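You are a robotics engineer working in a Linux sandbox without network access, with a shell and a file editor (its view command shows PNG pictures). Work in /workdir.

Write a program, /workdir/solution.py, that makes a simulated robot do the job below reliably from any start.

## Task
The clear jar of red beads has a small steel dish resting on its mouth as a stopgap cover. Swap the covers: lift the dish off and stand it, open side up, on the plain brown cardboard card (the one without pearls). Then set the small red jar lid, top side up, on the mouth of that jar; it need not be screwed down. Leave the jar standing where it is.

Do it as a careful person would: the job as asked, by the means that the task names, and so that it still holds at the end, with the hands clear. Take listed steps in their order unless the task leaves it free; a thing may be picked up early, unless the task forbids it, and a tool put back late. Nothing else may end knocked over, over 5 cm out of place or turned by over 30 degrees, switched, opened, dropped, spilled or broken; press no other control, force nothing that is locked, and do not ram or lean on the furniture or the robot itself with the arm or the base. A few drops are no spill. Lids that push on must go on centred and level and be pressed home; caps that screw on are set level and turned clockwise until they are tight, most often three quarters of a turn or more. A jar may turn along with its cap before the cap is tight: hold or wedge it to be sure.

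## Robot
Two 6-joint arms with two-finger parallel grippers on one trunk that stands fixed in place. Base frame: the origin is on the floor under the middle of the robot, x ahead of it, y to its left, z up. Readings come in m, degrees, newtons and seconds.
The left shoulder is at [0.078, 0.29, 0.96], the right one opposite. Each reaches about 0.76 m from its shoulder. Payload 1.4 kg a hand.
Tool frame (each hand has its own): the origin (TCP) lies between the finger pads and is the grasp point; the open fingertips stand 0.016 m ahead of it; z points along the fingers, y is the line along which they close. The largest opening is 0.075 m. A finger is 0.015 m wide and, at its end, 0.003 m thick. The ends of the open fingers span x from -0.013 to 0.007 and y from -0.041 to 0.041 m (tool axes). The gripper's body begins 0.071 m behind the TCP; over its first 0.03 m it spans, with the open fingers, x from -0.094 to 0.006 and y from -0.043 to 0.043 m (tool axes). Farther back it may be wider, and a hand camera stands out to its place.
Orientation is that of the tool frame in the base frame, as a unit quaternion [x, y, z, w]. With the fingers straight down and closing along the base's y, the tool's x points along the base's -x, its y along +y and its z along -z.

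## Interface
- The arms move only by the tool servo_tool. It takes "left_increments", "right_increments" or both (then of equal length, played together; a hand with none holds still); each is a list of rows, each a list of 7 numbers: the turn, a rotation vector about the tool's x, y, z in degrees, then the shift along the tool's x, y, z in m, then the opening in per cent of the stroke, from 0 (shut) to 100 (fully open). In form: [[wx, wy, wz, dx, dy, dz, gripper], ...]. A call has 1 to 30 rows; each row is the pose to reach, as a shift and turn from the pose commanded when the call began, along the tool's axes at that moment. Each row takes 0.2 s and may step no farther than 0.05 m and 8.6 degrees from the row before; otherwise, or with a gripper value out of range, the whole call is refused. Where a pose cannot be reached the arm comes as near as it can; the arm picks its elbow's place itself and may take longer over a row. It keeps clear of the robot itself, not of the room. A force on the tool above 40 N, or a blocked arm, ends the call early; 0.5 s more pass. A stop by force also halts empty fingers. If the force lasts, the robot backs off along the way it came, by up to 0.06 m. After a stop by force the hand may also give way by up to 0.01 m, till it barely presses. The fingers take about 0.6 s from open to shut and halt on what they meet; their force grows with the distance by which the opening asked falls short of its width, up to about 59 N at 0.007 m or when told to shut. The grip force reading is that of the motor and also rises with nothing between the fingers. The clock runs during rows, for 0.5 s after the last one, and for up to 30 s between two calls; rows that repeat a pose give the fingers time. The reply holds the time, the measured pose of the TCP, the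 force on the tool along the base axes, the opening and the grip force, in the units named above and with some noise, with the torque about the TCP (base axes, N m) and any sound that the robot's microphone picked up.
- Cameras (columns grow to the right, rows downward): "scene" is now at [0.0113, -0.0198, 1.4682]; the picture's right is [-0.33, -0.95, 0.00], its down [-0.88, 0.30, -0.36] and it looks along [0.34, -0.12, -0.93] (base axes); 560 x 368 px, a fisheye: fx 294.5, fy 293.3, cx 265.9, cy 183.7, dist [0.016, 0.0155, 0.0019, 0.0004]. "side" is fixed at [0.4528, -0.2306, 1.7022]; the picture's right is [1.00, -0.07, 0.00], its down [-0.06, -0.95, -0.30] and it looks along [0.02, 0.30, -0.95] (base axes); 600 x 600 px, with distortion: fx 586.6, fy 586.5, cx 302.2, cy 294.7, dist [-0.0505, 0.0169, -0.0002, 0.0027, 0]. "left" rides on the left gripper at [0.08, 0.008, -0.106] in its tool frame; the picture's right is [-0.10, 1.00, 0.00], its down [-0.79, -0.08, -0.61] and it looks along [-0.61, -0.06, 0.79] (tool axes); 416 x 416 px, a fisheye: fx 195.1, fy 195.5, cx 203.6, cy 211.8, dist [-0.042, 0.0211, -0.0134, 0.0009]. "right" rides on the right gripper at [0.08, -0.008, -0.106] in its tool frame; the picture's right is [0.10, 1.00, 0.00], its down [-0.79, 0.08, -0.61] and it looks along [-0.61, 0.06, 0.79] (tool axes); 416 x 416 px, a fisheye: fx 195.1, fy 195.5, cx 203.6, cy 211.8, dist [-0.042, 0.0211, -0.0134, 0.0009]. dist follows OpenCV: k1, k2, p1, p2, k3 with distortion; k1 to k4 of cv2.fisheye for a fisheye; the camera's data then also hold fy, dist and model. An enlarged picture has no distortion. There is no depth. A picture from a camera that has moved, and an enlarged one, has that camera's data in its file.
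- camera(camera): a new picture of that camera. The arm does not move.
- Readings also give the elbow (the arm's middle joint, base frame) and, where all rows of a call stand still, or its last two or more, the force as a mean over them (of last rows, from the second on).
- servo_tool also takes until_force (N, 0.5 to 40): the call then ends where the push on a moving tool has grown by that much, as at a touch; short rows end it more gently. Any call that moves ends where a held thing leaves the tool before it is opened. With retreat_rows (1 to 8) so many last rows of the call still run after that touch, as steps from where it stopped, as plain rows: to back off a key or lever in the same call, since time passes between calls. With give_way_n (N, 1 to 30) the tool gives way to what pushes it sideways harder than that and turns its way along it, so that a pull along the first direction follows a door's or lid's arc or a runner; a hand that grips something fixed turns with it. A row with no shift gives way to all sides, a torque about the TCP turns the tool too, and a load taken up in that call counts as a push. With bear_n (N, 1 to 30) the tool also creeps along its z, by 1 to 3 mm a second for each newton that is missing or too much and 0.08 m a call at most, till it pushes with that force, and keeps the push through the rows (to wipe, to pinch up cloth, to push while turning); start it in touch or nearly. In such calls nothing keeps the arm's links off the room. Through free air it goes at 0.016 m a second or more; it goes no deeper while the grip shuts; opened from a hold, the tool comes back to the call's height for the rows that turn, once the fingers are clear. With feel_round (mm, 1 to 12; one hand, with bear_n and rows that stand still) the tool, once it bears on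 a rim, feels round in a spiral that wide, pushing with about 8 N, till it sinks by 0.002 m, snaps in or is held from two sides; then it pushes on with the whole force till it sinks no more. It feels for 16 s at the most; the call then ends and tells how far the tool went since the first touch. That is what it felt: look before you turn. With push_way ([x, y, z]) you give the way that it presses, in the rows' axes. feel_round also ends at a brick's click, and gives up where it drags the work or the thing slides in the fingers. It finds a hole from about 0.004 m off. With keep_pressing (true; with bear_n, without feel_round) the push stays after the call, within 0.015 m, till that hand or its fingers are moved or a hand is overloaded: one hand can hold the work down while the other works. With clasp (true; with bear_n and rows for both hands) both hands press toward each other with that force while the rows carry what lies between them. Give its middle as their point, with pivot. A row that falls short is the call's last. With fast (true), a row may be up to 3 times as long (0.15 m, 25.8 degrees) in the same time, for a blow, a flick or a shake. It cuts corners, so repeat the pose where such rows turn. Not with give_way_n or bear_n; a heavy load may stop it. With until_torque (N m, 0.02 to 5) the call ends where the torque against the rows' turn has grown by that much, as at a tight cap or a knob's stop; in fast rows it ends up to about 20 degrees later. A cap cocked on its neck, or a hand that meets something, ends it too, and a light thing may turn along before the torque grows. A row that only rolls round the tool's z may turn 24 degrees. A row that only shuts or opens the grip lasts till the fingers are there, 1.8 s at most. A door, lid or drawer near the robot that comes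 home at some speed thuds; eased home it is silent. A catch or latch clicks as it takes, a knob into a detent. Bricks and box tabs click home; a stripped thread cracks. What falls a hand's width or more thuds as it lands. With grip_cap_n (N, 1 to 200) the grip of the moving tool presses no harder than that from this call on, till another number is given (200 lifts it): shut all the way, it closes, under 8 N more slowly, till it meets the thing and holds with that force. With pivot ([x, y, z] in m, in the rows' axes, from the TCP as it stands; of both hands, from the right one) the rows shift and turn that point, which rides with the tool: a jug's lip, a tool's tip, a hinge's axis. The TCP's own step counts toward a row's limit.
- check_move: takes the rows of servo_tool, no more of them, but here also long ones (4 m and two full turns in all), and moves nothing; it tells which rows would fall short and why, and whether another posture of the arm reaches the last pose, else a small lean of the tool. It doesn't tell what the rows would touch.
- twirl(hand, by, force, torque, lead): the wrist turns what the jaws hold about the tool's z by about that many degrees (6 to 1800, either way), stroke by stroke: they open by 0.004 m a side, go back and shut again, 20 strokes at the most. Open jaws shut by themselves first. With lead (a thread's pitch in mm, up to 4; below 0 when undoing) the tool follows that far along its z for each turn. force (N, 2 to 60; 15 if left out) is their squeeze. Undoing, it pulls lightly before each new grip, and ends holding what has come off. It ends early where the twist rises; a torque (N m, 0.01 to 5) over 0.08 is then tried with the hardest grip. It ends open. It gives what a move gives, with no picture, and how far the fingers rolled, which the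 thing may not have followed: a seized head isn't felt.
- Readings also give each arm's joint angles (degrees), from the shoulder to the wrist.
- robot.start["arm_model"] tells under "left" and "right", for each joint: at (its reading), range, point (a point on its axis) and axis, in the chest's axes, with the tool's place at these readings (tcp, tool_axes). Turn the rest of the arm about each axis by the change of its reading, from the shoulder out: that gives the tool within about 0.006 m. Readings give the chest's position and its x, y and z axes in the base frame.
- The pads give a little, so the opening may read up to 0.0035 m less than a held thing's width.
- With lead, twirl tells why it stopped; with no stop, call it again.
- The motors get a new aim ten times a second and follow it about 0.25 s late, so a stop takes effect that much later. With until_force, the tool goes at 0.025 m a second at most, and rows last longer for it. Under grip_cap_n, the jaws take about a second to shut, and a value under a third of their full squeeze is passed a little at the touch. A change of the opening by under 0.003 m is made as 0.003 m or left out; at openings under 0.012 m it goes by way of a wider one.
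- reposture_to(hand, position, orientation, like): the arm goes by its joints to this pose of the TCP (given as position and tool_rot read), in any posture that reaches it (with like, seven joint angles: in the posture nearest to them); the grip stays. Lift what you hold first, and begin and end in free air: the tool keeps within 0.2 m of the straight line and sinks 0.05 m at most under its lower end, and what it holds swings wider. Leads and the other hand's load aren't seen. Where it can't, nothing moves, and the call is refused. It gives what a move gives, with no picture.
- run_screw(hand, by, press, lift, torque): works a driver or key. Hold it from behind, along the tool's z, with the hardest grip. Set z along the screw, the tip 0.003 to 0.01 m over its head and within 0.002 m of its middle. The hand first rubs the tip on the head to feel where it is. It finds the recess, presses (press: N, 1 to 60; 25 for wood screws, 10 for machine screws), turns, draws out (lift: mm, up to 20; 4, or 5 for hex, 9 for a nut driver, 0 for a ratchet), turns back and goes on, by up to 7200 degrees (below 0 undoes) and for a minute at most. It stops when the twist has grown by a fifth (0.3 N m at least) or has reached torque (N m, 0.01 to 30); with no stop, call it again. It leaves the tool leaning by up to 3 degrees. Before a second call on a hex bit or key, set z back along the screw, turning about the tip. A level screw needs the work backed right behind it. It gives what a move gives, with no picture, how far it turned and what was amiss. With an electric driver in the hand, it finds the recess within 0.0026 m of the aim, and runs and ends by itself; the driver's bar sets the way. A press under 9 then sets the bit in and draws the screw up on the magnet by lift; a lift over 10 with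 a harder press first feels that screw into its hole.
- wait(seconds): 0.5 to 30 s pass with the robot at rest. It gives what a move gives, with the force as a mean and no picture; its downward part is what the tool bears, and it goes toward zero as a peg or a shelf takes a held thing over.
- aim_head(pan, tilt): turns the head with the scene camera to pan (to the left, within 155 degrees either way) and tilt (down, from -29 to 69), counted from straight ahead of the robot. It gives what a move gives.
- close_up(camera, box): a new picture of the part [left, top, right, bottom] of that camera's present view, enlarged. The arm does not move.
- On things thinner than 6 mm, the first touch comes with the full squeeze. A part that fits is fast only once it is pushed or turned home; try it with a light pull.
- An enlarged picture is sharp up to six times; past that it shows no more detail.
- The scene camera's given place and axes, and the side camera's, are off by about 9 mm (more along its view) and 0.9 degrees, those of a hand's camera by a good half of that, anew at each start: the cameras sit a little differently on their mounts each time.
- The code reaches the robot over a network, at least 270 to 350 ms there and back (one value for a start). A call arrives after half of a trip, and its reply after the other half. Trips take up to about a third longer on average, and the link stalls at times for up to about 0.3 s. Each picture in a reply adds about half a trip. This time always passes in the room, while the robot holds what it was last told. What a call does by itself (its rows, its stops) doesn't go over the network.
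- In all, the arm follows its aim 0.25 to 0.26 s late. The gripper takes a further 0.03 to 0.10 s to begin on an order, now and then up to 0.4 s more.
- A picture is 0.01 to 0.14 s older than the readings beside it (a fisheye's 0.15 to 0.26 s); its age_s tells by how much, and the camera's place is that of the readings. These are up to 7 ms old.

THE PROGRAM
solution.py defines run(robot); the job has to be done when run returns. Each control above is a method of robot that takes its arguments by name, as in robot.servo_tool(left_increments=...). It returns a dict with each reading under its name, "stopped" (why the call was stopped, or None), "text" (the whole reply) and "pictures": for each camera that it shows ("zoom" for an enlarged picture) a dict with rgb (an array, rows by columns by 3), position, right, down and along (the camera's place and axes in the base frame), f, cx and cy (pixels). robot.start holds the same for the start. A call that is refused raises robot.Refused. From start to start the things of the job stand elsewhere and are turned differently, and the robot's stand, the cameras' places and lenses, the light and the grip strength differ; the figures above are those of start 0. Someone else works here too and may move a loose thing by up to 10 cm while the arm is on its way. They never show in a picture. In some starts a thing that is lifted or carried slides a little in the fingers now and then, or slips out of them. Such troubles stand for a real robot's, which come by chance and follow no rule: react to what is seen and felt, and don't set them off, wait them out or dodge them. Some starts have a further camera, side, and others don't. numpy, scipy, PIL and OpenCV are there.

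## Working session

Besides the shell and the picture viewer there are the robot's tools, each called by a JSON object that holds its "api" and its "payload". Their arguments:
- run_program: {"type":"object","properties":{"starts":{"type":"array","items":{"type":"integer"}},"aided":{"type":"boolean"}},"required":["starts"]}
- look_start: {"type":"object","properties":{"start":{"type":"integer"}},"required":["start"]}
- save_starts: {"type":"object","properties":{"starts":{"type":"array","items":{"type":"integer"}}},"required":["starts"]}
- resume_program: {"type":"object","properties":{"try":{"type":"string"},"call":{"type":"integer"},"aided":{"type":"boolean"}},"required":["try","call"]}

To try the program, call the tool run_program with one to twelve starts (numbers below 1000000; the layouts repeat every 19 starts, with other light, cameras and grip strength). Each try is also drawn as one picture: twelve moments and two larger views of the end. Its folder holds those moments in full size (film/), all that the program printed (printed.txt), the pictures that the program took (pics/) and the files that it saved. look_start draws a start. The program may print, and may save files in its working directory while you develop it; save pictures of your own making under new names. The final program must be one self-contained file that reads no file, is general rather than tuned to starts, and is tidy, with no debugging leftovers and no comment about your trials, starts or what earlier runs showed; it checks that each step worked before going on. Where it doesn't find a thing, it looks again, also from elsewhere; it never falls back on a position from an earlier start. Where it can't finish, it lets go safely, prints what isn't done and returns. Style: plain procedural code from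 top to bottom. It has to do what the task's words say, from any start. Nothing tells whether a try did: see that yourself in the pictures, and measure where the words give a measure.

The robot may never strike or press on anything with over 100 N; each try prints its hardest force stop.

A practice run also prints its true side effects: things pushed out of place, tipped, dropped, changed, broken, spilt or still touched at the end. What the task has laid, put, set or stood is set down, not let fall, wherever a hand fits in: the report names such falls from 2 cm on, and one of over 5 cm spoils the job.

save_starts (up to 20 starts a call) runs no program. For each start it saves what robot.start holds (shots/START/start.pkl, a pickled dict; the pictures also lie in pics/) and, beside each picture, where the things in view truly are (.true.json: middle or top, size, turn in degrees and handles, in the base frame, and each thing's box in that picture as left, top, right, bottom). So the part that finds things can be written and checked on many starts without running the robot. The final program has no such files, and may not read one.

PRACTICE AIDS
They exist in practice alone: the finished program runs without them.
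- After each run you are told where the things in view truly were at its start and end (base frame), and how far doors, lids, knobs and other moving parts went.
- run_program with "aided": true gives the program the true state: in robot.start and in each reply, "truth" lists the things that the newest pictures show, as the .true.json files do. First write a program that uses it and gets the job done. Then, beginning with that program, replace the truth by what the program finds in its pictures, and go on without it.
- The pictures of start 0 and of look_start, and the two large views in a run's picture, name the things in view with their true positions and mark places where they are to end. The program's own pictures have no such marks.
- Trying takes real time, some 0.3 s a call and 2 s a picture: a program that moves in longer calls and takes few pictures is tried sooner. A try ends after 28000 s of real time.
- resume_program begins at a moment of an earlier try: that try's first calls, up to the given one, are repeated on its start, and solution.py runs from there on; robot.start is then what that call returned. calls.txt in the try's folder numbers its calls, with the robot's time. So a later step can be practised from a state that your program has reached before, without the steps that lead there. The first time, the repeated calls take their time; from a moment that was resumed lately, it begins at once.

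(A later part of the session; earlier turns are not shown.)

{"api": "run_program", "payload": {"starts": [1,2,3,13,5,6,7,8], "aided": true}}

```text
start 1: the program ran to its end; ended at 196 s after 148 calls; force stops 0; side effects: none; picture: runs/032_start1/film.png
truly, at the start (base frame, m): steel dish middle [0.501, -0.037, 0.865], turned 1.0 degrees; plain winding card middle [0.463, 0.166, 0.761], turned -117.0 degrees; jar lid middle [0.612, -0.179, 0.766], turned -45.0 degrees; red bead jar middle [0.501, -0.037, 0.804], turned 1.0 degrees; teal floss middle [0.382, 0.34, 0.761]; teal floss reel middle [0.307, 0.385, 0.786], turned -45.0 degrees
truly, at the end (base frame, m): steel dish middle [0.466, 0.167, 0.779], turned 9.0 degrees; plain winding card middle [0.463, 0.166, 0.761], turned -117.0 degrees; jar lid middle [0.498, -0.036, 0.848], turned -27.0 degrees; red bead jar middle [0.498, -0.036, 0.804], turned 1.0 degrees; teal floss reel middle [0.307, 0.385, 0.786], turned -45.0 degrees; winder spindle middle [0.29, 0.488, 0.784], turned to 0.0 degrees (shut 0.0, open 360.0); winder crank middle [0.231, 0.547, 0.781], turned to 0.0 degrees (shut 0.0, open 360.0); teal floss middle [0.382, 0.34, 0.761]; thimble middle [0.343, 0.612, 0.771], turned -45.0 degrees; teaspoon middle [0.378, 0.675, 0.767], turned -33.0 degrees; gold thread reel middle [0.538, 0.431, 0.786], turned -45.0 degrees; gold thread middle [0.549, 0.428, 0.76]
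truly, parts that move: winder spindle turns from 0 (shut) to 360 (open) degrees: 0 at the start, 0 to 0 on the way, 0 at the end; winder crank turns from 0 (shut) to 360 (open) degrees: 0 at the start, 0 to 0 on the way, 0 at the end; upper front lock turns from 0 (shut) to 80 (open) degrees: -0 at the start, -0 to -0 on the way, -0 at the end; lower front lock turns from 0 (shut) to 80 (open) degrees: -0 at the start, -0 to -0 on the way, -0 at the end; front leg section slides from 0 (shut) to 150 (open) mm: -0 at the start, -0 to -0 on the way, -0 at the end; front leg foot section slides from 0 (shut) to 150 (open) mm: -0 at the start, -0 to -0 on the way, -0 at the end; front tripod leg turns from -1 (shut) to 16 (open) degrees: -0 at the start, -0 to -0 on the way, -0 at the end; front leg brace turns from -2 (shut) to 60 (open) degrees: 0 at the start, 0 to 0 on the way, 0 at the end
0 fault ('doubt', 'lid')
111 the lid does not sit level and down on the neck
148 Done: the dish stands on the card and the lid sits on the jar.

start 2: the program ran to its end; ended at 451 s after 360 calls; force stops 0; side effects: tripod tipped; tripod on the floor; tripod was pushed out of place; steel dish was dropped, not set down; picture: runs/032_start2/film.png
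truly, at the start (base frame, m): steel dish middle [0.363, 0.011, 0.865], turned -10.0 degrees; plain winding card middle [0.327, 0.157, 0.761], turned -139.0 degrees; jar lid middle [0.572, -0.148, 0.766], turned -45.0 degrees; red bead jar middle [0.363, 0.011, 0.804], turned -11.0 degrees; teal floss middle [0.276, 0.376, 0.761]; upper front lock middle [0.537, 0.3, 0.831], turned to -0.0 degrees (shut 0.0, open 80.0); front leg section middle [0.552, 0.316, 0.867], slid to -0.0 (shut 0.0, open 0.15); lower front lock middle [0.532, 0.294, 0.805], turned to -0.0 degrees (shut 0.0, open 80.0); front leg foot section middle [0.548, 0.31, 0.846], slid to -0.0 (shut 0.0, open 0.15); front tripod leg middle [0.564, 0.329, 0.919], turned to -0.0 degrees (shut -1.0, open 16.0); teal floss reel middle [0.202, 0.421, 0.786], turned -45.0 degrees; front leg brace middle [0.574, 0.338, 0.846], turned to 0.0 degrees (shut -2.0, open 60.0); tripod middle [0.601, 0.368, 0.951], turned -45.0 degrees; tilt lock knob middle [0.581, 0.371, 1.096], turned to 0.0 degrees (shut 0.0, open 120.0); glass bowl middle [0.619, 0.21, 0.784], turned -45.0 degrees; pan head middle [0.603, 0.37, 1.083], turned to -0.0 degrees (shut 0.0, open 90.0)
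truly, at the end (base frame, m): steel dish middle [0.325, 0.158, 0.779], turned 101.0 degrees; plain winding card middle [0.327, 0.157, 0.761], turned -139.0 degrees; jar lid middle [0.362, 0.01, 0.848], turned -17.0 degrees; red bead jar middle [0.362, 0.01, 0.804], turned -10.0 degrees; teal floss reel middle [0.202, 0.421, 0.786], turned -45.0 degrees; winder spindle middle [0.184, 0.523, 0.784], turned to 0.0 degrees (shut 0.0, open 360.0); teal floss middle [0.276, 0.376, 0.761]; winder crank middle [0.125, 0.582, 0.781], turned to 0.0 degrees (shut 0.0, open 360.0); gold thread reel middle [0.432, 0.466, 0.786], turned -45.0 degrees; gold thread middle [0.443, 0.463, 0.76]; thimble middle [0.237, 0.647, 0.771], turned -45.0 degrees; teaspoon middle [0.272, 0.711, 0.767], turned -33.0 degrees
truly, parts that move: upper front lock turns from 0 (shut) to 80 (open) degrees: -0 at the start, -0 to 0.9 on the way, 0.9 at the end; front leg section slides from 0 (shut) to 150 (open) mm: -0 at the start, -0 to -0 on the way, -0 at the end; lower front lock turns from 0 (shut) to 80 (open) degrees: -0 at the start, -0 to -0 on the way, -0 at the end; front leg foot section slides from 0 (shut) to 150 (open) mm: -0 at the start, -0 to -0 on the way, 0 at the end; front tripod leg turns from -1 (shut) to 16 (open) degrees: -0 at the start, -0 to -0 on the way, -0 at the end; front leg brace turns from -2 (shut) to 60 (open) degrees: 0 at the start, 0 to 0 on the way, 0 at the end; tilt lock knob turns from 0 (shut) to 120 (open) degrees: 0 at the start, 0 to 0 on the way, 0 at the end; pan head turns from 0 (shut) to 90 (open) degrees: -0 at the start, -0 to -0 on the way, -0 at the end
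0 fault ('doubt', 'dish')
49 the dish does not stand level in the middle of the card
119 the hand does not get to the dish
230 the dish does not stand level in the middle of the card
360 Done: the dish stands on the card and the lid sits on the jar.

start 3: the program ran to its end; ended at 175 s after 142 calls; force stops 0; side effects: none; picture: runs/032_start3/film.png
truly, at the start (base frame, m): steel dish middle [0.481, 0.058, 0.865], turned 177.0 degrees; plain winding card middle [0.26, 0.068, 0.761], turned 126.0 degrees; jar lid middle [0.544, -0.119, 0.766], turned -45.0 degrees; red bead jar middle [0.481, 0.058, 0.804], turned 177.0 degrees; teal floss middle [0.311, 0.34, 0.761]; teal floss reel middle [0.237, 0.385, 0.786], turned -45.0 degrees; upper front lock middle [0.573, 0.265, 0.831], turned to -0.0 degrees (shut 0.0, open 80.0); front leg section middle [0.587, 0.281, 0.867], slid to -0.0 (shut 0.0, open 0.15); lower front lock middle [0.567, 0.259, 0.805], turned to -0.0 degrees (shut 0.0, open 80.0); front leg foot section middle [0.583, 0.275, 0.846], slid to -0.0 (shut 0.0, open 0.15); front tripod leg middle [0.6, 0.294, 0.919], turned to -0.0 degrees (shut -1.0, open 16.0); front leg brace middle [0.609, 0.303, 0.846], turned to 0.0 degrees (shut -2.0, open 60.0); gold thread reel middle [0.468, 0.431, 0.786], turned -45.0 degrees; tripod middle [0.636, 0.333, 0.951], turned -45.0 degrees; tilt lock knob middle [0.616, 0.336, 1.096], turned to 0.0 degrees (shut 0.0, open 120.0); gold thread middle [0.479, 0.428, 0.76]
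truly, at the end (base frame, m): steel dish middle [0.261, 0.07, 0.779], turned 163.0 degrees; plain winding card middle [0.26, 0.068, 0.761], turned 126.0 degrees; jar lid middle [0.481, 0.058, 0.848], turned -21.0 degrees; red bead jar middle [0.481, 0.058, 0.804], turned 177.0 degrees; teal floss reel middle [0.237, 0.385, 0.786], turned -45.0 degrees; winder spindle middle [0.219, 0.488, 0.784], turned to 0.0 degrees (shut 0.0, open 360.0); winder crank middle [0.16, 0.547, 0.781], turned to 0.0 degrees (shut 0.0, open 360.0); teal floss middle [0.311, 0.34, 0.761]; thimble middle [0.272, 0.612, 0.771], turned -45.0 degrees; gold thread reel middle [0.468, 0.431, 0.786], turned -45.0 degrees; gold thread middle [0.479, 0.428, 0.76]; teaspoon middle [0.307, 0.675, 0.767], turned -33.0 degrees; tilt lock knob middle [0.616, 0.336, 1.096], turned to 0.0 degrees (shut 0.0, open 120.0); front tripod leg middle [0.6, 0.294, 0.919], turned to -0.0 degrees (shut -1.0, open 16.0); left tripod leg middle [0.621, 0.388, 0.919], turned to -0.0 degrees (shut -1.0, open 16.0); front leg section middle [0.587, 0.281, 0.867], slid to -0.0 (shut 0.0, open 0.15)
truly, parts that move: upper front lock turns from 0 (shut) to 80 (open) degrees: -0 at the start, -0 to -0 on the way, -0 at the end; front leg section slides from 0 (shut) to 150 (open) mm: -0 at the start, -0 to -0 on the way, -0 at the end; lower front lock turns from 0 (shut) to 80 (open) degrees: -0 at the start, -0 to -0 on the way, -0 at the end; front leg foot section slides from 0 (shut) to 150 (open) mm: -0 at the start, -0 to -0 on the way, -0 at the end; front tripod leg turns from -1 (shut) to 16 (open) degrees: -0 at the start, -0 to -0 on the way, -0 at the end; front leg brace turns from -2 (shut) to 60 (open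) degrees: 0 at the start, 0 to 0 on the way, 0 at the end; tilt lock knob turns from 0 (shut) to 120 (open) degrees: 0 at the start, 0 to 0 on the way, 0 at the end; winder spindle turns from 0 (shut) to 360 (open) degrees: 0 at the start, 0 to 0 on the way, 0 at the end
0 fault ('again',)
142 Done: the dish stands on the card and the lid sits on the jar.

start 13: the program ran to its end; ended at 196 s after 147 calls; force stops 0; side effects: none; picture: runs/032_start13/film.png
truly, at the start (base frame, m): steel dish middle [0.654, 0.031, 0.865], turned -100.0 degrees; plain winding card middle [0.52, 0.148, 0.761], turned 132.0 degrees; jar lid middle [0.6, -0.149, 0.766], turned -90.0 degrees; red bead jar middle [0.654, 0.031, 0.804], turned -100.0 degrees
truly, at the end (base frame, m): steel dish middle [0.522, 0.146, 0.779], turned -64.0 degrees; plain winding card middle [0.52, 0.148, 0.761], turned 132.0 degrees; jar lid middle [0.653, 0.031, 0.848], turned -74.0 degrees; red bead jar middle [0.653, 0.031, 0.804], turned -99.0 degrees
0 fault ('again',)
147 Done: the dish stands on the card and the lid sits on the jar.

start 5: the program ran to its end; ended at 879 s after 710 calls; force stops 0; side effects: none; picture: runs/032_start5/film.png
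truly, at the start (base frame, m): steel dish middle [0.53, 0.033, 0.865], turned 143.0 degrees; plain winding card middle [0.406, 0.098, 0.761], turned -143.0 degrees; jar lid middle [0.599, -0.193, 0.766], turned -45.0 degrees; red bead jar middle [0.53, 0.033, 0.804], turned 143.0 degrees; teal floss middle [0.382, 0.34, 0.761]; teal floss reel middle [0.308, 0.385, 0.786], turned -45.0 degrees; upper front lock middle [0.644, 0.264, 0.831], turned to -0.0 degrees (shut 0.0, open 80.0); lower front lock middle [0.638, 0.258, 0.805], turned to -0.0 degrees (shut 0.0, open 80.0); front leg section middle [0.658, 0.281, 0.867], slid to -0.0 (shut 0.0, open 0.15); front leg foot section middle [0.654, 0.275, 0.846], slid to -0.0 (shut 0.0, open 0.15); front tripod leg middle [0.67, 0.294, 0.919], turned to -0.0 degrees (shut -1.0, open 16.0); winder spindle middle [0.29, 0.488, 0.784], turned to 0.0 degrees (shut 0.0, open 360.0); gold thread reel middle [0.539, 0.431, 0.786], turned -45.0 degrees; front leg brace middle [0.68, 0.303, 0.846], turned to 0.0 degrees (shut -2.0, open 60.0); gold thread middle [0.55, 0.428, 0.76]; tilt lock knob middle [0.687, 0.336, 1.096], turned to 0.0 degrees (shut 0.0, open 120.0)
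truly, at the end (base frame, m): steel dish middle [0.406, 0.097, 0.779], turned 140.0 degrees; plain winding card middle [0.406, 0.098, 0.761], turned -143.0 degrees; jar lid middle [0.601, 0.115, 0.766], turned -77.0 degrees; red bead jar middle [0.537, 0.031, 0.804], turned 144.0 degrees; teal floss reel middle [0.308, 0.385, 0.786], turned -45.0 degrees; winder spindle middle [0.29, 0.488, 0.784], turned to 0.0 degrees (shut 0.0, open 360.0); winder crank middle [0.231, 0.547, 0.781], turned to 0.0 degrees (shut 0.0, open 360.0); teal floss middle [0.382, 0.34, 0.761]; thimble middle [0.343, 0.612, 0.771], turned -45.0 degrees; gold thread reel middle [0.539, 0.431, 0.786], turned -45.0 degrees; teaspoon middle [0.378, 0.675, 0.767], turned -33.0 degrees; gold thread middle [0.55, 0.428, 0.76]
truly, parts that move: upper front lock turns from 0 (shut) to 80 (open) degrees: -0 at the start, -0 to -0 on the way, -0 at the end; lower front lock turns from 0 (shut) to 80 (open) degrees: -0 at the start, -0 to -0 on the way, -0 at the end; front leg section slides from 0 (shut) to 150 (open) mm: -0 at the start, -0 to -0 on the way, -0 at the end; front leg foot section slides from 0 (shut) to 150 (open) mm: -0 at the start, -0 to -0 on the way, -0 at the end; front tripod leg turns from -1 (shut) to 16 (open) degrees: -0 at the start, -0 to -0 on the way, -0 at the end; winder spindle turns from 0 (shut) to 360 (open) degrees: 0 at the start, 0 to 0 on the way, 0 at the end; front leg brace turns from -2 (shut) to 60 (open) degrees: 0 at the start, 0 to 0 on the way, 0 at the end; tilt lock knob turns from 0 (shut) to 120 (open) degrees: 0 at the start, 0 to 0 on the way, 0 at the end
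0 fault ('cock', 0.004, 0.003)
109 the lid does not sit level and down on the neck
272 the left hand is held up by something
492 the left hand is held up by something
609 the left hand is held up by something
688 the left hand is held up by something
710 Not done: the dish is on the card, but the lid is not on the jar.

start 6: the program ran to its end; ended at 218 s after 158 calls; force stops 0; side effects: none; picture: runs/032_start6/film.png
truly, at the start (base frame, m): steel dish middle [0.419, 0.065, 0.865], turned 128.0 degrees; plain winding card middle [0.25, 0.274, 0.761], turned 37.0 degrees; jar lid middle [0.566, -0.013, 0.766], turned -45.0 degrees; red bead jar middle [0.419, 0.065, 0.804], turned 128.0 degrees; teal floss middle [0.276, 0.447, 0.761]; upper front lock middle [0.537, 0.371, 0.831], turned to -0.0 degrees (shut 0.0, open 80.0); front tripod leg middle [0.564, 0.4, 0.919], turned to -0.0 degrees (shut -1.0, open 16.0); front leg foot section middle [0.547, 0.381, 0.846], slid to -0.0 (shut 0.0, open 0.15); lower front lock middle [0.532, 0.365, 0.805], turned to -0.0 degrees (shut 0.0, open 80.0); teal floss reel middle [0.201, 0.492, 0.786], turned -45.0 degrees; tripod middle [0.601, 0.439, 0.951], turned -45.0 degrees; tilt lock knob middle [0.581, 0.442, 1.096], turned to 0.0 degrees (shut 0.0, open 120.0); gold thread reel middle [0.432, 0.537, 0.786], turned -45.0 degrees; pan head middle [0.603, 0.441, 1.083], turned to -0.0 degrees (shut 0.0, open 90.0); left tripod leg middle [0.586, 0.494, 0.919], turned to -0.0 degrees (shut -1.0, open 16.0); gold thread middle [0.443, 0.534, 0.76]
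truly, at the end (base frame, m): steel dish middle [0.249, 0.277, 0.779], turned 125.0 degrees; plain winding card middle [0.25, 0.274, 0.761], turned 37.0 degrees; jar lid middle [0.419, 0.064, 0.848], turned -14.0 degrees; red bead jar middle [0.419, 0.064, 0.804], turned 127.0 degrees; teal floss reel middle [0.201, 0.492, 0.786], turned -45.0 degrees; teal floss middle [0.276, 0.447, 0.761]; winder spindle middle [0.184, 0.594, 0.784], turned to 0.0 degrees (shut 0.0, open 360.0); gold thread reel middle [0.432, 0.537, 0.786], turned -45.0 degrees; front tripod leg middle [0.564, 0.4, 0.919], turned to -0.0 degrees (shut -1.0, open 16.0); winder crank middle [0.125, 0.653, 0.781], turned to 0.0 degrees (shut 0.0, open 360.0); tilt lock knob middle [0.581, 0.442, 1.096], turned to 0.0 degrees (shut 0.0, open 120.0); gold thread middle [0.443, 0.534, 0.76]; upper front lock middle [0.537, 0.371, 0.831], turned to -0.0 degrees (shut 0.0, open 80.0); front leg foot section middle [0.547, 0.381, 0.846], slid to -0.0 (shut 0.0, open 0.15); tripod middle [0.601, 0.439, 0.951], turned -45.0 degrees; lower front lock middle [0.532, 0.365, 0.805], turned to -0.0 degrees (shut 0.0, open 80.0)
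truly, parts that move: upper front lock turns from 0 (shut) to 80 (open) degrees: -0 at the start, -0 to -0 on the way, -0 at the end; front tripod leg turns from -1 (shut) to 16 (open) degrees: -0 at the start, -0 to -0 on the way, -0 at the end; front leg foot section slides from 0 (shut) to 150 (open) mm: -0 at the start, -0 to -0 on the way, -0 at the end; lower front lock turns from 0 (shut) to 80 (open) degrees: -0 at the start, -0 to -0 on the way, -0 at the end; tilt lock knob turns from 0 (shut) to 120 (open) degrees: 0 at the start, 0 to 0 on the way, 0 at the end; pan head turns from 0 (shut) to 90 (open) degrees: -0 at the start, -0 to -0 on the way, -0 at the end; left tripod leg turns from -1 (shut) to 16 (open) degrees: -0 at the start, -0 to -0 on the way, -0 at the end; front leg section slides from 0 (shut) to 150 (open) mm: -0 at the start, -0 to -0 on the way, -0 at the end
0 fault ('aside',)
86 injected
158 Done: the dish stands on the card and the lid sits on the jar.

start 7: the program ran to its end; ended at 149 s after 118 calls; force stops 0; side effects: none; picture: runs/032_start7/film.png
truly, at the start (base frame, m): steel dish middle [0.51, -0.084, 0.865], turned -18.0 degrees; plain winding card middle [0.275, 0.186, 0.761], turned -143.0 degrees; jar lid middle [0.526, -0.195, 0.766], turned -45.0 degrees; red bead jar middle [0.51, -0.084, 0.804], turned -18.0 degrees; teal floss middle [0.311, 0.34, 0.761]; teal floss reel middle [0.237, 0.385, 0.786], turned -45.0 degrees; upper front lock middle [0.573, 0.264, 0.831], turned to -0.0 degrees (shut 0.0, open 80.0); lower front lock middle [0.567, 0.258, 0.805], turned to -0.0 degrees (shut 0.0, open 80.0); front leg foot section middle [0.583, 0.275, 0.846], slid to -0.0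 (shut 0.0, open 0.15); front leg section middle [0.587, 0.281, 0.867], slid to -0.0 (shut 0.0, open 0.15); front tripod leg middle [0.6, 0.294, 0.919], turned to -0.0 degrees (shut -1.0, open 16.0); front leg brace middle [0.609, 0.303, 0.846], turned to 0.0 degrees (shut -2.0, open 60.0)
truly, at the end (base frame, m): steel dish middle [0.51, -0.084, 0.865], turned -18.0 degrees; plain winding card middle [0.275, 0.186, 0.761], turned -143.0 degrees; jar lid middle [0.526, -0.195, 0.766], turned -45.0 degrees; red bead jar middle [0.51, -0.084, 0.804], turned -18.0 degrees; teal floss reel middle [0.237, 0.385, 0.786], turned -45.0 degrees; winder spindle middle [0.219, 0.488, 0.784], turned to 0.0 degrees (shut 0.0, open 360.0); turn counter pointer middle [0.263, 0.524, 0.778], turned to 0.0 degrees (shut 0.0, open 360.0); winder crank middle [0.16, 0.547, 0.781], turned to 0.0 degrees (shut 0.0, open 360.0); teal floss middle [0.311, 0.34, 0.761]; thimble middle [0.272, 0.612, 0.771], turned -45.0 degrees; gold thread reel middle [0.468, 0.431, 0.786], turned -45.0 degrees; teaspoon middle [0.308, 0.675, 0.767], turned -33.0 degrees; gold thread middle [0.479, 0.428, 0.76]; tilt lock knob middle [0.616, 0.336, 1.096], turned to 0.0 degrees (shut 0.0, open 120.0); front tripod leg middle [0.6, 0.294, 0.919], turned to -0.0 degrees (shut -1.0, open 16.0); left tripod leg middle [0.622, 0.388, 0.919], turned to -0.0 degrees (shut -1.0, open 16.0)
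truly, parts that move: upper front lock turns from 0 (shut) to 80 (open) degrees: -0 at the start, -0 to -0 on the way, -0 at the end; lower front lock turns from 0 (shut) to 80 (open) degrees: -0 at the start, -0 to -0 on the way, -0 at the end; front leg foot section slides from 0 (shut) to 150 (open) mm: -0 at the start, -0 to -0 on the way, -0 at the end; front leg section slides from 0 (shut) to 150 (open) mm: -0 at the start, -0 to -0 on the way, -0 at the end; front tripod leg turns from -1 (shut) to 16 (open) degrees: -0 at the start, -0 to -0 on the way, -0 at the end; front leg brace turns from -2 (shut) to 60 (open) degrees: 0 at the start, 0 to 0 on the way, 0 at the end; winder spindle turns from 0 (shut) to 360 (open) degrees: 0 at the start, 0 to 0 on the way, 0 at the end; winder crank turns from 0 (shut) to 360 (open) degrees: 0 at the start, 0 to 0 on the way, 0 at the end
0 fault ('blind',)
20 the dish is not to be seen
38 the dish is not to be seen
64 the jar is not to be seen
90 the jar is not to be seen
116 the jar is not to be seen
118 Not done: the dish is not on the card, and the lid is not on the jar.

start 8: the program ran to its end; ended at 148 s after 111 calls; force stops 0; side effects: none; picture: runs/032_start8/film.png
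truly, at the start (base frame, m): steel dish middle [0.532, -0.086, 0.865], turned 102.0 degrees; plain winding card middle [0.474, 0.19, 0.761], turned 69.0 degrees; jar lid middle [0.68, -0.185, 0.766], turned -45.0 degrees; red bead jar middle [0.532, -0.086, 0.804], turned 102.0 degrees; teal floss middle [0.382, 0.34, 0.761]; teal floss reel middle [0.308, 0.385, 0.786], turned -45.0 degrees; upper front lock middle [0.644, 0.264, 0.831], turned to -0.0 degrees (shut 0.0, open 80.0); lower front lock middle [0.638, 0.258, 0.805], turned to -0.0 degrees (shut 0.0, open 80.0); front leg section middle [0.658, 0.281, 0.867], slid to -0.0 (shut 0.0, open 0.15); front leg foot section middle [0.654, 0.275, 0.846], slid to -0.0 (shut 0.0, open 0.15); front tripod leg middle [0.67, 0.294, 0.919], turned to -0.0 degrees (shut -1.0, open 16.0); winder spindle middle [0.29, 0.488, 0.784], turned to 0.0 degrees (shut 0.0, open 360.0); gold thread reel middle [0.539, 0.431, 0.786], turned -45.0 degrees; front leg brace middle [0.68, 0.303, 0.846], turned to 0.0 degrees (shut -2.0, open 60.0); gold thread middle [0.55, 0.428, 0.76]
truly, at the end (base frame, m): steel dish middle [0.482, 0.189, 0.779], turned 101.0 degrees; plain winding card middle [0.474, 0.19, 0.761], turned 69.0 degrees; jar lid middle [0.532, -0.086, 0.848], turned -43.0 degrees; red bead jar middle [0.532, -0.086, 0.804], turned 102.0 degrees; teal floss reel middle [0.308, 0.385, 0.786], turned -45.0 degrees; winder spindle middle [0.29, 0.488, 0.784], turned to 0.0 degrees (shut 0.0, open 360.0); winder crank middle [0.231, 0.547, 0.781], turned to 0.0 degrees (shut 0.0, open 360.0); teal floss middle [0.382, 0.34, 0.761]; thimble middle [0.343, 0.612, 0.771], turned -45.0 degrees; gold thread reel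 middle [0.539, 0.431, 0.786], turned -45.0 degrees; teaspoon middle [0.378, 0.675, 0.767], turned -33.0 degrees; gold thread middle [0.55, 0.428, 0.76]
truly, parts that move: upper front lock turns from 0 (shut) to 80 (open) degrees: -0 at the start, -0 to -0 on the way, -0 at the end; lower front lock turns from 0 (shut) to 80 (open) degrees: -0 at the start, -0 to -0 on the way, -0 at the end; front leg section slides from 0 (shut) to 150 (open) mm: -0 at the start, -0 to -0 on the way, -0 at the end; front leg foot section slides from 0 (shut) to 150 (open) mm: -0 at the start, -0 to -0 on the way, -0 at the end; front tripod leg turns from -1 (shut) to 16 (open) degrees: -0 at the start, -0 to -0 on the way, -0 at the end; winder spindle turns from 0 (shut) to 360 (open) degrees: 0 at the start, 0 to 0 on the way, 0 at the end; front leg brace turns from -2 (shut) to 60 (open) degrees: 0 at the start, 0 to 0 on the way, 0 at the end; winder crank turns from 0 (shut) to 360 (open) degrees: 0 at the start, 0 to 0 on the way, 0 at the end
0 fault ('shift', 'lid', -0.04, 0.03)
111 Done: the dish stands on the card and the lid sits on the jar.
```

```bash
cd /workdir && cp core.py solution.py && wc -l core.py && sed -n 1,330p core.py
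```

```text
912 core.py
"""Swaps the covers of the bead jar: the steel dish goes on the plain card, the red lid on the jar.

The head camera finds the things. The hand cameras then guide each grasp and each setting down, by
fitting the things' known outlines to enlarged pictures. A pose is a pair (place, axes).
"""
from itertools import product
from types import SimpleNamespace

import cv2
import numpy as np
from scipy.spatial import ConvexHull
from scipy.spatial.transform import Rotation

UP = np.array([0.0, 0.0, 1.0])
LEVEL = np.eye(3)
TABLE = 0.76
MOUTH = TABLE + 0.088
SEAT = MOUTH - 0.0065
TRAVEL_HEIGHT = 0.96

# Round things as (radius, height) pairs: dish and lid from their foot, the jar's collar from its mouth.
DISH = [(0.027, 0), (0.0355, 0.009), (0.0388, 0.013), (0.0405, 0.018), (0.0448, 0.035)]
LID = [(0.0226, 0), (0.0229, 0.0008), (0.0229, 0.0113), (0.0226, 0.0123), (0.0218, 0.013)]
COLLAR = [(0.02275, -0.0148), (0.02275, -0.013)]
NECK_RADIUS = 0.020
CARD = np.array([0.10, 0.06])
SIZE = {'dish': 0.05, 'lid': 0.026, 'jar': 0.03, 'card': 0.06}
LEAST_SHARE = {'dish': 0.55, 'lid': 0.7, 'jar': 0.6, 'card': 0.65}
EMPTY_GAP = 0.0008
GRIP_WIDTH = {'dish': (EMPTY_GAP, 0.012), 'lid': (0.036, 0.048)}
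SQUEEZE = {'dish': 200, 'lid': 30}
HOOK_TILT = 6
LEAST_RATING = -35

# The hand as balls (x, y, z, radius) in the tool frame: camera, its line of sight, fingers, body.
HAND = np.array([[0.08, 0, -0.106, 0.028], [0.053, 0, -0.065, 0.022], [0.027, 0, -0.025, 0.02],
                 [0, 0.04, 0.005, 0.012], [0, -0.04, 0.005, 0.012], [-0.02, 0.045, -0.035, 0.025],
                 [-0.02, -0.045, -0.035, 0.025], [-0.045, 0, -0.086, 0.055], [-0.044, 0, -0.15, 0.045]])


class Setback(Exception):
    """A step did not work out; the robot has to look again."""


# ---------------------------------------------------------------- geometry

def unit(v):
    return v / (np.linalg.norm(v, axis=-1, keepdims=True) + 1e-12)


def turn(axis, degrees):
    return Rotation.from_euler(axis, degrees, degrees=True).as_matrix()


def turn_vector(axes):
    return Rotation.from_matrix(axes).as_rotvec(degrees=True)


def upright(axis, yaw):
    """Axes with the given z whose x heads along the yaw."""
    left = unit(np.cross(axis, turn('z', yaw)[:, 0]))
    return np.c_[np.cross(left, axis), left, axis]


def angle_between(a, b):
    return np.degrees(np.arctan2(np.linalg.norm(np.cross(a, b)), a @ b))


def apart(a, b):
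    return np.linalg.norm((a - b)[..., :2], axis=-1)


def compose(pose, local):
    return pose[0] + pose[1] @ local[0], pose[1] @ local[1]


def relative(pose, other):
    """The other pose in the frame of the first."""
    return pose[1].T @ (other[0] - pose[0]), pose[1].T @ other[1]


def raised(pose, height):
    return pose[0] + height * pose[1][:, 2], pose[1]


def grid(centre, half, step):
    marks = np.arange(-half, half + step / 2, step)
    return centre + np.stack(np.meshgrid(marks, marks, [0]), -1).reshape(-1, 3)


# ---------------------------------------------------------------- outlines
# An outline has a row for each edge point: its place and direction in the thing's own frame, and
# the side on which the thing's colour is stronger (1 left, -1 right, 0 not known).

def line(start, end, count, side=1):
    steps = (np.arange(count)[:, None] + 0.5) / count
    return np.c_[start + steps * (end - start), np.tile([*unit(end - start), side], (count, 1))]


def arc(radius, height, first, last, count, side=1):
    angles = first + (last - first) * (np.arange(count) + 0.5) / count
    cos, sin, one = np.cos(angles), np.sin(angles), np.ones(count)
    return np.c_[radius * cos, radius * sin, height * one, -sin, cos, 0 * one, side * one]


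def silhouette(profile, eye, count, side=1):
    """Outline of a round, convex thing as seen from the eye."""
    points = np.vstack([arc(radius, height, 0, 2 * np.pi, 120)[:, :3] for radius, height in profile])
    ahead = unit(-eye)
    right = unit(np.cross(ahead, [1e-3, 2e-3, 1]))
    flat = (points - eye) @ np.c_[right, np.cross(right, ahead)] / ((points - eye) @ ahead)[:, None]
    ring = ConvexHull(flat).vertices
    ring = np.r_[ring, ring[0]]
    way = np.r_[0, np.cumsum(np.linalg.norm(np.diff(flat[ring], axis=0), axis=1))]
    marks = np.linspace(0, way[-1], count, endpoint=False)
    piece = np.searchsorted(way, marks, 'right') - 1
    start, span = points[ring[piece]], np.diff(points[ring], axis=0)[piece]
    share = (marks - way[piece]) / np.diff(way)[piece]
    return np.c_[start + share[:, None] * span, unit(span), np.full(count, side)]


def outline_of(kind, eye):
    if kind in ('lid', 'glaring lid'):
        return silhouette(LID, eye, 100, int(kind == 'lid'))
    if kind == 'jar':
        near = np.arctan2(eye[1], eye[0])
        return np.r_[silhouette(COLLAR, eye, 80), arc(NECK_RADIUS, COLLAR[1][1], near - 1.2, near + 1.2, 18, -1),
                     arc(NECK_RADIUS, COLLAR[0][1], near + 1.9, near + 4.4, 18, -1)]
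    if kind == 'dish':
        wall = silhouette(DISH, eye, 70, 0)
        if eye[2] < DISH[-1][1]:
            return wall
        return np.r_[arc(*DISH[-1], 0, 2 * np.pi, 70, 0), wall[wall[:, 2] < DISH[-1][1] - 0.002]]
    if kind == 'card':
        corners = np.array([[1, 1, 0], [-1, 1, 0], [-1, -1, 0], [1, -1, 0]]) * [*CARD / 2, 0]
        return np.vstack([line(corners[i], corners[(i + 1) % 4], 14) for i in range(4)])
    finger = np.array([[0.005, 0.0438, -0.004], [0.005, 0.0403, 0.016], [0.005, 0.0375, 0.016],
                       [-0.0054, 0.0375, 0.016], [-0.0152, 0.0375, 0.006]])
    return np.vstack([line(finger[i] * [1, side, 1], finger[i + 1] * [1, side, 1], count, -side * (i < 2))
                      for side in (1, -1) for i, count in enumerate((14, 3, 8, 10))])


# ---------------------------------------------------------------- pictures

def project(view, points):
    """Pixels of base-frame points in a fisheye or an enlarged picture."""
    d = (points - view['position']) @ np.c_[view['right'], view['down'], view['along']]
    if view.get('model') == 'fisheye':
        off_axis = np.hypot(d[..., 0], d[..., 1]) + 1e-12
        angle = np.minimum(np.arctan2(off_axis, d[..., 2]), 1.5)
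        scale = angle * np.polyval([*view['dist'][::-1], 1], angle ** 2) / off_axis
    else:
        scale = 1 / np.maximum(d[..., 2], 1e-3)
    return d[..., :2] * scale[..., None] * [view['f'], view.get('fy', view['f'])] + [view['cx'], view['cy']]


def camera_axes(view):
    return Rotation.from_matrix(np.c_[view['right'], view['down'], view['along']]).as_matrix()


def inside(view, pixels):
    return np.all((pixels > 3) & (pixels < np.array(view['rgb'].shape[1::-1]) - 4), axis=-1)


def sample(image, pixels):
    return cv2.remap(image, pixels.astype(np.float32), None, cv2.INTER_LINEAR, borderMode=cv2.BORDER_REPLICATE)


def tint(view, kind):
    """What sets this kind of thing off from the table: its red, its tan or its brightness."""
    rgb = cv2.GaussianBlur(view['rgb'].astype(np.float32), (0, 0), 0.7)
    if kind in ('dish', 'fingers', 'glaring lid'):
        return 0.5 * np.log(rgb.mean(2) + 20)
    light = rgb.reshape(-1, 3)[::7]
    light = light[light[:, 2] >= np.median(light[:, 2])]
    red, green, blue = np.moveaxis(rgb / np.median((light + 1) / (light[:, 1:2] + 1), axis=0), 2, 0)
    if kind == 'card':
        return 1.5 * np.clip((red - blue) / (red + blue + 15), 0, 0.3)
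    return np.clip((red - np.maximum(green, blue)) / (red + green + 15), 0, 0.35)


def trace(view, outline, places, axes):
    """Pixels of an outline and their normals, which point to its left, at one or many places."""
    points = places[..., None, :] + outline[:, :3] @ axes.T
    pixels = project(view, points)
    along = unit(project(view, points + 1e-4 * outline[:, 3:6] @ axes.T) - pixels)
    return pixels, along[..., ::-1] * [1, -1]


def hide(view, kind, pose):
    """Notes in the view what part of the picture a thing covers."""
    pixels, _ = trace(view, outline_of(kind, (view['position'] - pose[0]) @ pose[1]), *pose)
    mask = np.zeros(view['rgb'].shape[:2], np.uint8)
    cv2.fillConvexPoly(mask, cv2.convexHull(np.clip(pixels, -3000, 3000).astype(np.int32)), 255)
    view['hidden'] = cv2.dilate(mask, np.ones((9, 9), np.uint8))


def visible(view, pixels):
    if 'hidden' not in view:
        return inside(view, pixels)
    return inside(view, pixels) & (sample(view['hidden'], pixels) == 0)


def candidates(view, kind, places, turns, blur, count, spacing):
    """The poses, out of many, at which the picture's edges best agree with the thing's outline."""
    slope = np.dstack(np.gradient(cv2.GaussianBlur(tint(view, kind), (0, 0), blur))[::-1]) * blur
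    slope /= np.sqrt((slope ** 2).sum(2, keepdims=True) + 0.012 ** 2)
    scores = np.zeros((len(turns), len(places)))
    for row, axes in zip(scores, turns):
        for first in range(0, len(places), 2000):
            some = places[first:first + 2000]
            outline = outline_of(kind, (view['position'] - some.mean(0)) @ axes)[::2]
            pixels, normals = trace(view, outline, some, axes)
            edge = sample(slope, pixels)
            across = (edge * normals).sum(-1)
            agree = np.where(across * outline[:, 6] < 0, -across ** 2, 2 * across ** 2 - (edge ** 2).sum(-1))
            row[first:first + 2000] = (np.maximum(agree, -0.2) * visible(view, pixels)).mean(1)
    poses = []
    while len(poses) < count and scores.size and scores.max() > 0.05:
        row, column = np.unravel_index(np.argmax(scores), scores.shape)
        poses.append((places[column], turns[row]))
        scores[:, np.linalg.norm(places - places[column], axis=1) < spacing] = 0
    return poses


def nearest_edges(strength, offsets, reach):
    """For each rung of samples across an outline, the offset and the strength of its best edge."""
    middle = strength[:, 1:-1]
    peaks = middle * (middle >= strength[:, :-2]) * (middle > strength[:, 2:])
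    best = np.argmax(peaks * np.exp(-(offsets[1:-1] / reach) ** 2), axis=1)
    rows = np.arange(len(strength))
    before, peak, after = (strength[rows, best + i] for i in range(3))
    between = np.clip((after - before) / np.maximum(2 * peak - before - after, 1e-9), -1, 1)
    return offsets[best + 1] + 0.25 * between, peaks[rows, best]


def refine(view, kind, pose, lean):
    """Draws the outline onto the nearest edges. Gives the pose and the share of it that is seen."""
    colour = tint(view, kind)
    rgb = cv2.GaussianBlur(np.sqrt(view['rgb'].astype(np.float32) / 255), (0, 0), 0.7)
    grain = np.median(np.linalg.norm(np.gradient(rgb, axis=1), axis=2)) / 2
    prior = np.diag(np.r_[50, 50, 50, 1 / np.radians([lean, lean, 30 if kind == 'card' else lean])])
    place, axes = pose
    for reach in (9, 7, 5, 4, 3, 2.5, 2, 2):
        outline = outline_of(kind, (view['position'] - place) @ axes)
        pixels, normals = trace(view, outline, place, axes)
        offsets = np.arange(-reach - 1, reach + 1.1, 0.5)
        rungs = pixels[:, None] + offsets[:, None] * normals[:, None]
        if reach > 3:
            strength = np.gradient(sample(colour, rungs), 0.5, axis=1)
            strength = np.where(outline[:, 6:] == 0, np.abs(strength), strength * outline[:, 6:])
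        else:
            strength = np.linalg.norm(np.gradient(sample(rgb, rungs), 0.5, axis=1), axis=2) / 2
        miss, peak = nearest_edges(strength, offsets, reach)
        shown = visible(view, pixels[None])[0]
        trust = shown * np.clip(peak / 0.015, 0, 1) / (0.6 * reach)
        levers = outline[:, :3] @ axes.T
        shifts = np.stack([((project(view, place + levers + 1e-5 * way) - pixels) * normals).sum(1) * 1e5
                           for way in LEVEL], 1)
        effect = np.c_[shifts, np.cross(levers, shifts)]
        drift = np.r_[place - pose[0], np.radians(turn_vector(axes @ pose[1].T))]
        change = np.zeros(6)
        for _ in range(4):
            weight = trust / (1 + ((miss - effect @ change) / (0.3 * reach)) ** 2)
            change = np.linalg.lstsq(np.r_[effect * weight[:, None], prior],
                                     np.r_[miss * weight, -prior @ drift], rcond=None)[0]
        place, axes = place + change[:3], Rotation.from_rotvec(change[3:]).as_matrix() @ axes
    edges, along = pixels + miss[:, None] * normals, normals[:, ::-1] * [1, -1]
    ends = sample(rgb, np.stack([edges - 1.5 * along, edges + 1.5 * along]))
    clean = peak > np.maximum(2 * grain, 2 * np.linalg.norm(ends[1] - ends[0], axis=1) / 6)
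    seen = shown & clean & (np.abs(miss - effect @ change) < 1.2)
    return (place, axes), seen.sum() / max(shown.sum(), 0.4 * len(outline))


def colour_fits(view, kind, pose):
    """Whether lid and collar are red, and the card is tan, at least where there is no glare."""
    rings = {'lid': (0.021, 0.004), 'card': (0.025, 0), 'jar': (0.0215, -0.014)}
    if kind not in rings:
        return True
    points = arc(*rings[kind], 0, 2 * np.pi, 24)[:, :3]
    pixels = project(view, pose[0] + points @ pose[1].T)[None]
    return np.percentile(sample(tint(view, kind), pixels), 75) > 0.08


def fit(view, kind, guess, reach, lean=6, turns=None):
    """The thing's pose within reach of a guess, and the share of its outline that is seen."""
    sight = guess[0] - view['position']
    right = unit(np.cross(sight, view['down']))
    scale = np.linalg.norm(project(view, guess[0] + 0.001 * right) - project(view, guess[0])) / 0.001
    step = max(3 / scale, reach / 16)
    layers = int(reach / (0.03 * np.linalg.norm(sight)))
    places = np.vstack([grid(UP * reach * i / max(layers, 1), reach, step) for i in range(-layers, layers + 1)])
    places = guess[0] + places @ np.array([right, unit(np.cross(sight, right)), unit(sight)])
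    best = guess, 0
    for looks in ('lid', 'glaring lid') if kind == 'lid' else (kind,):
        for start in candidates(view, looks, places, turns or [guess[1]], max(1.5, 0.55 * step * scale), 3, 0.008):
            best = max(best, refine(view, looks, start, lean), key=lambda found: found[1])
            if best[1] > (0.9 if kind in ('fingers', 'lid') else 0.75):
                return best
    return best


def enlarge(robot, name, camera, centre, radius):
    """An enlarged picture of the ball round the centre."""
    sight = centre - camera['position']
    right = unit(np.cross(sight, camera['down']))
    ring = arc(radius, 0, 0, 2 * np.pi, 24)[:, :2] @ np.array([right, unit(np.cross(sight, right))])
    pixels = project(camera, centre + ring)
    size = np.array(camera['rgb'].shape[1::-1])
    low, high = np.clip(pixels.min(0), 0, size - 30), np.clip(pixels.max(0), 30, size)
    box = [int(v) for v in (*low, *np.maximum(high, low + 30))]
    return robot.close_up(camera=name, box=box)['pictures']['zoom']


def hunt(wide, close_view, kind, places):
    """Looks for a thing among many places of a wide picture and checks the best ones from close by."""
    turns = [turn('z', yaw) for yaw in range(0, 180, 10)] if kind == 'card' else [LEVEL]
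    pixels = project(wide, places + 0.004 * UP)
    likely = inside(wide, pixels)
    if kind in ('card', 'lid'):
        columns, rows = pixels[likely].astype(int).T
        likely[likely] = cv2.blur(tint(wide, kind), (5, 5))[rows, columns] > 0.1
    best = None, LEAST_SHARE[kind]
    for start in candidates(wide, kind, places[likely], turns, 1.6, 5, 0.04):
        view = close_view(start[0], SIZE[kind] + 0.035)
        pose, share = fit(view, kind, start, 0.02, lean=3)
        if share > best[1] and colour_fits(view, kind, pose):
            best = pose, share
        if best[1] > 0.85:
            break
```

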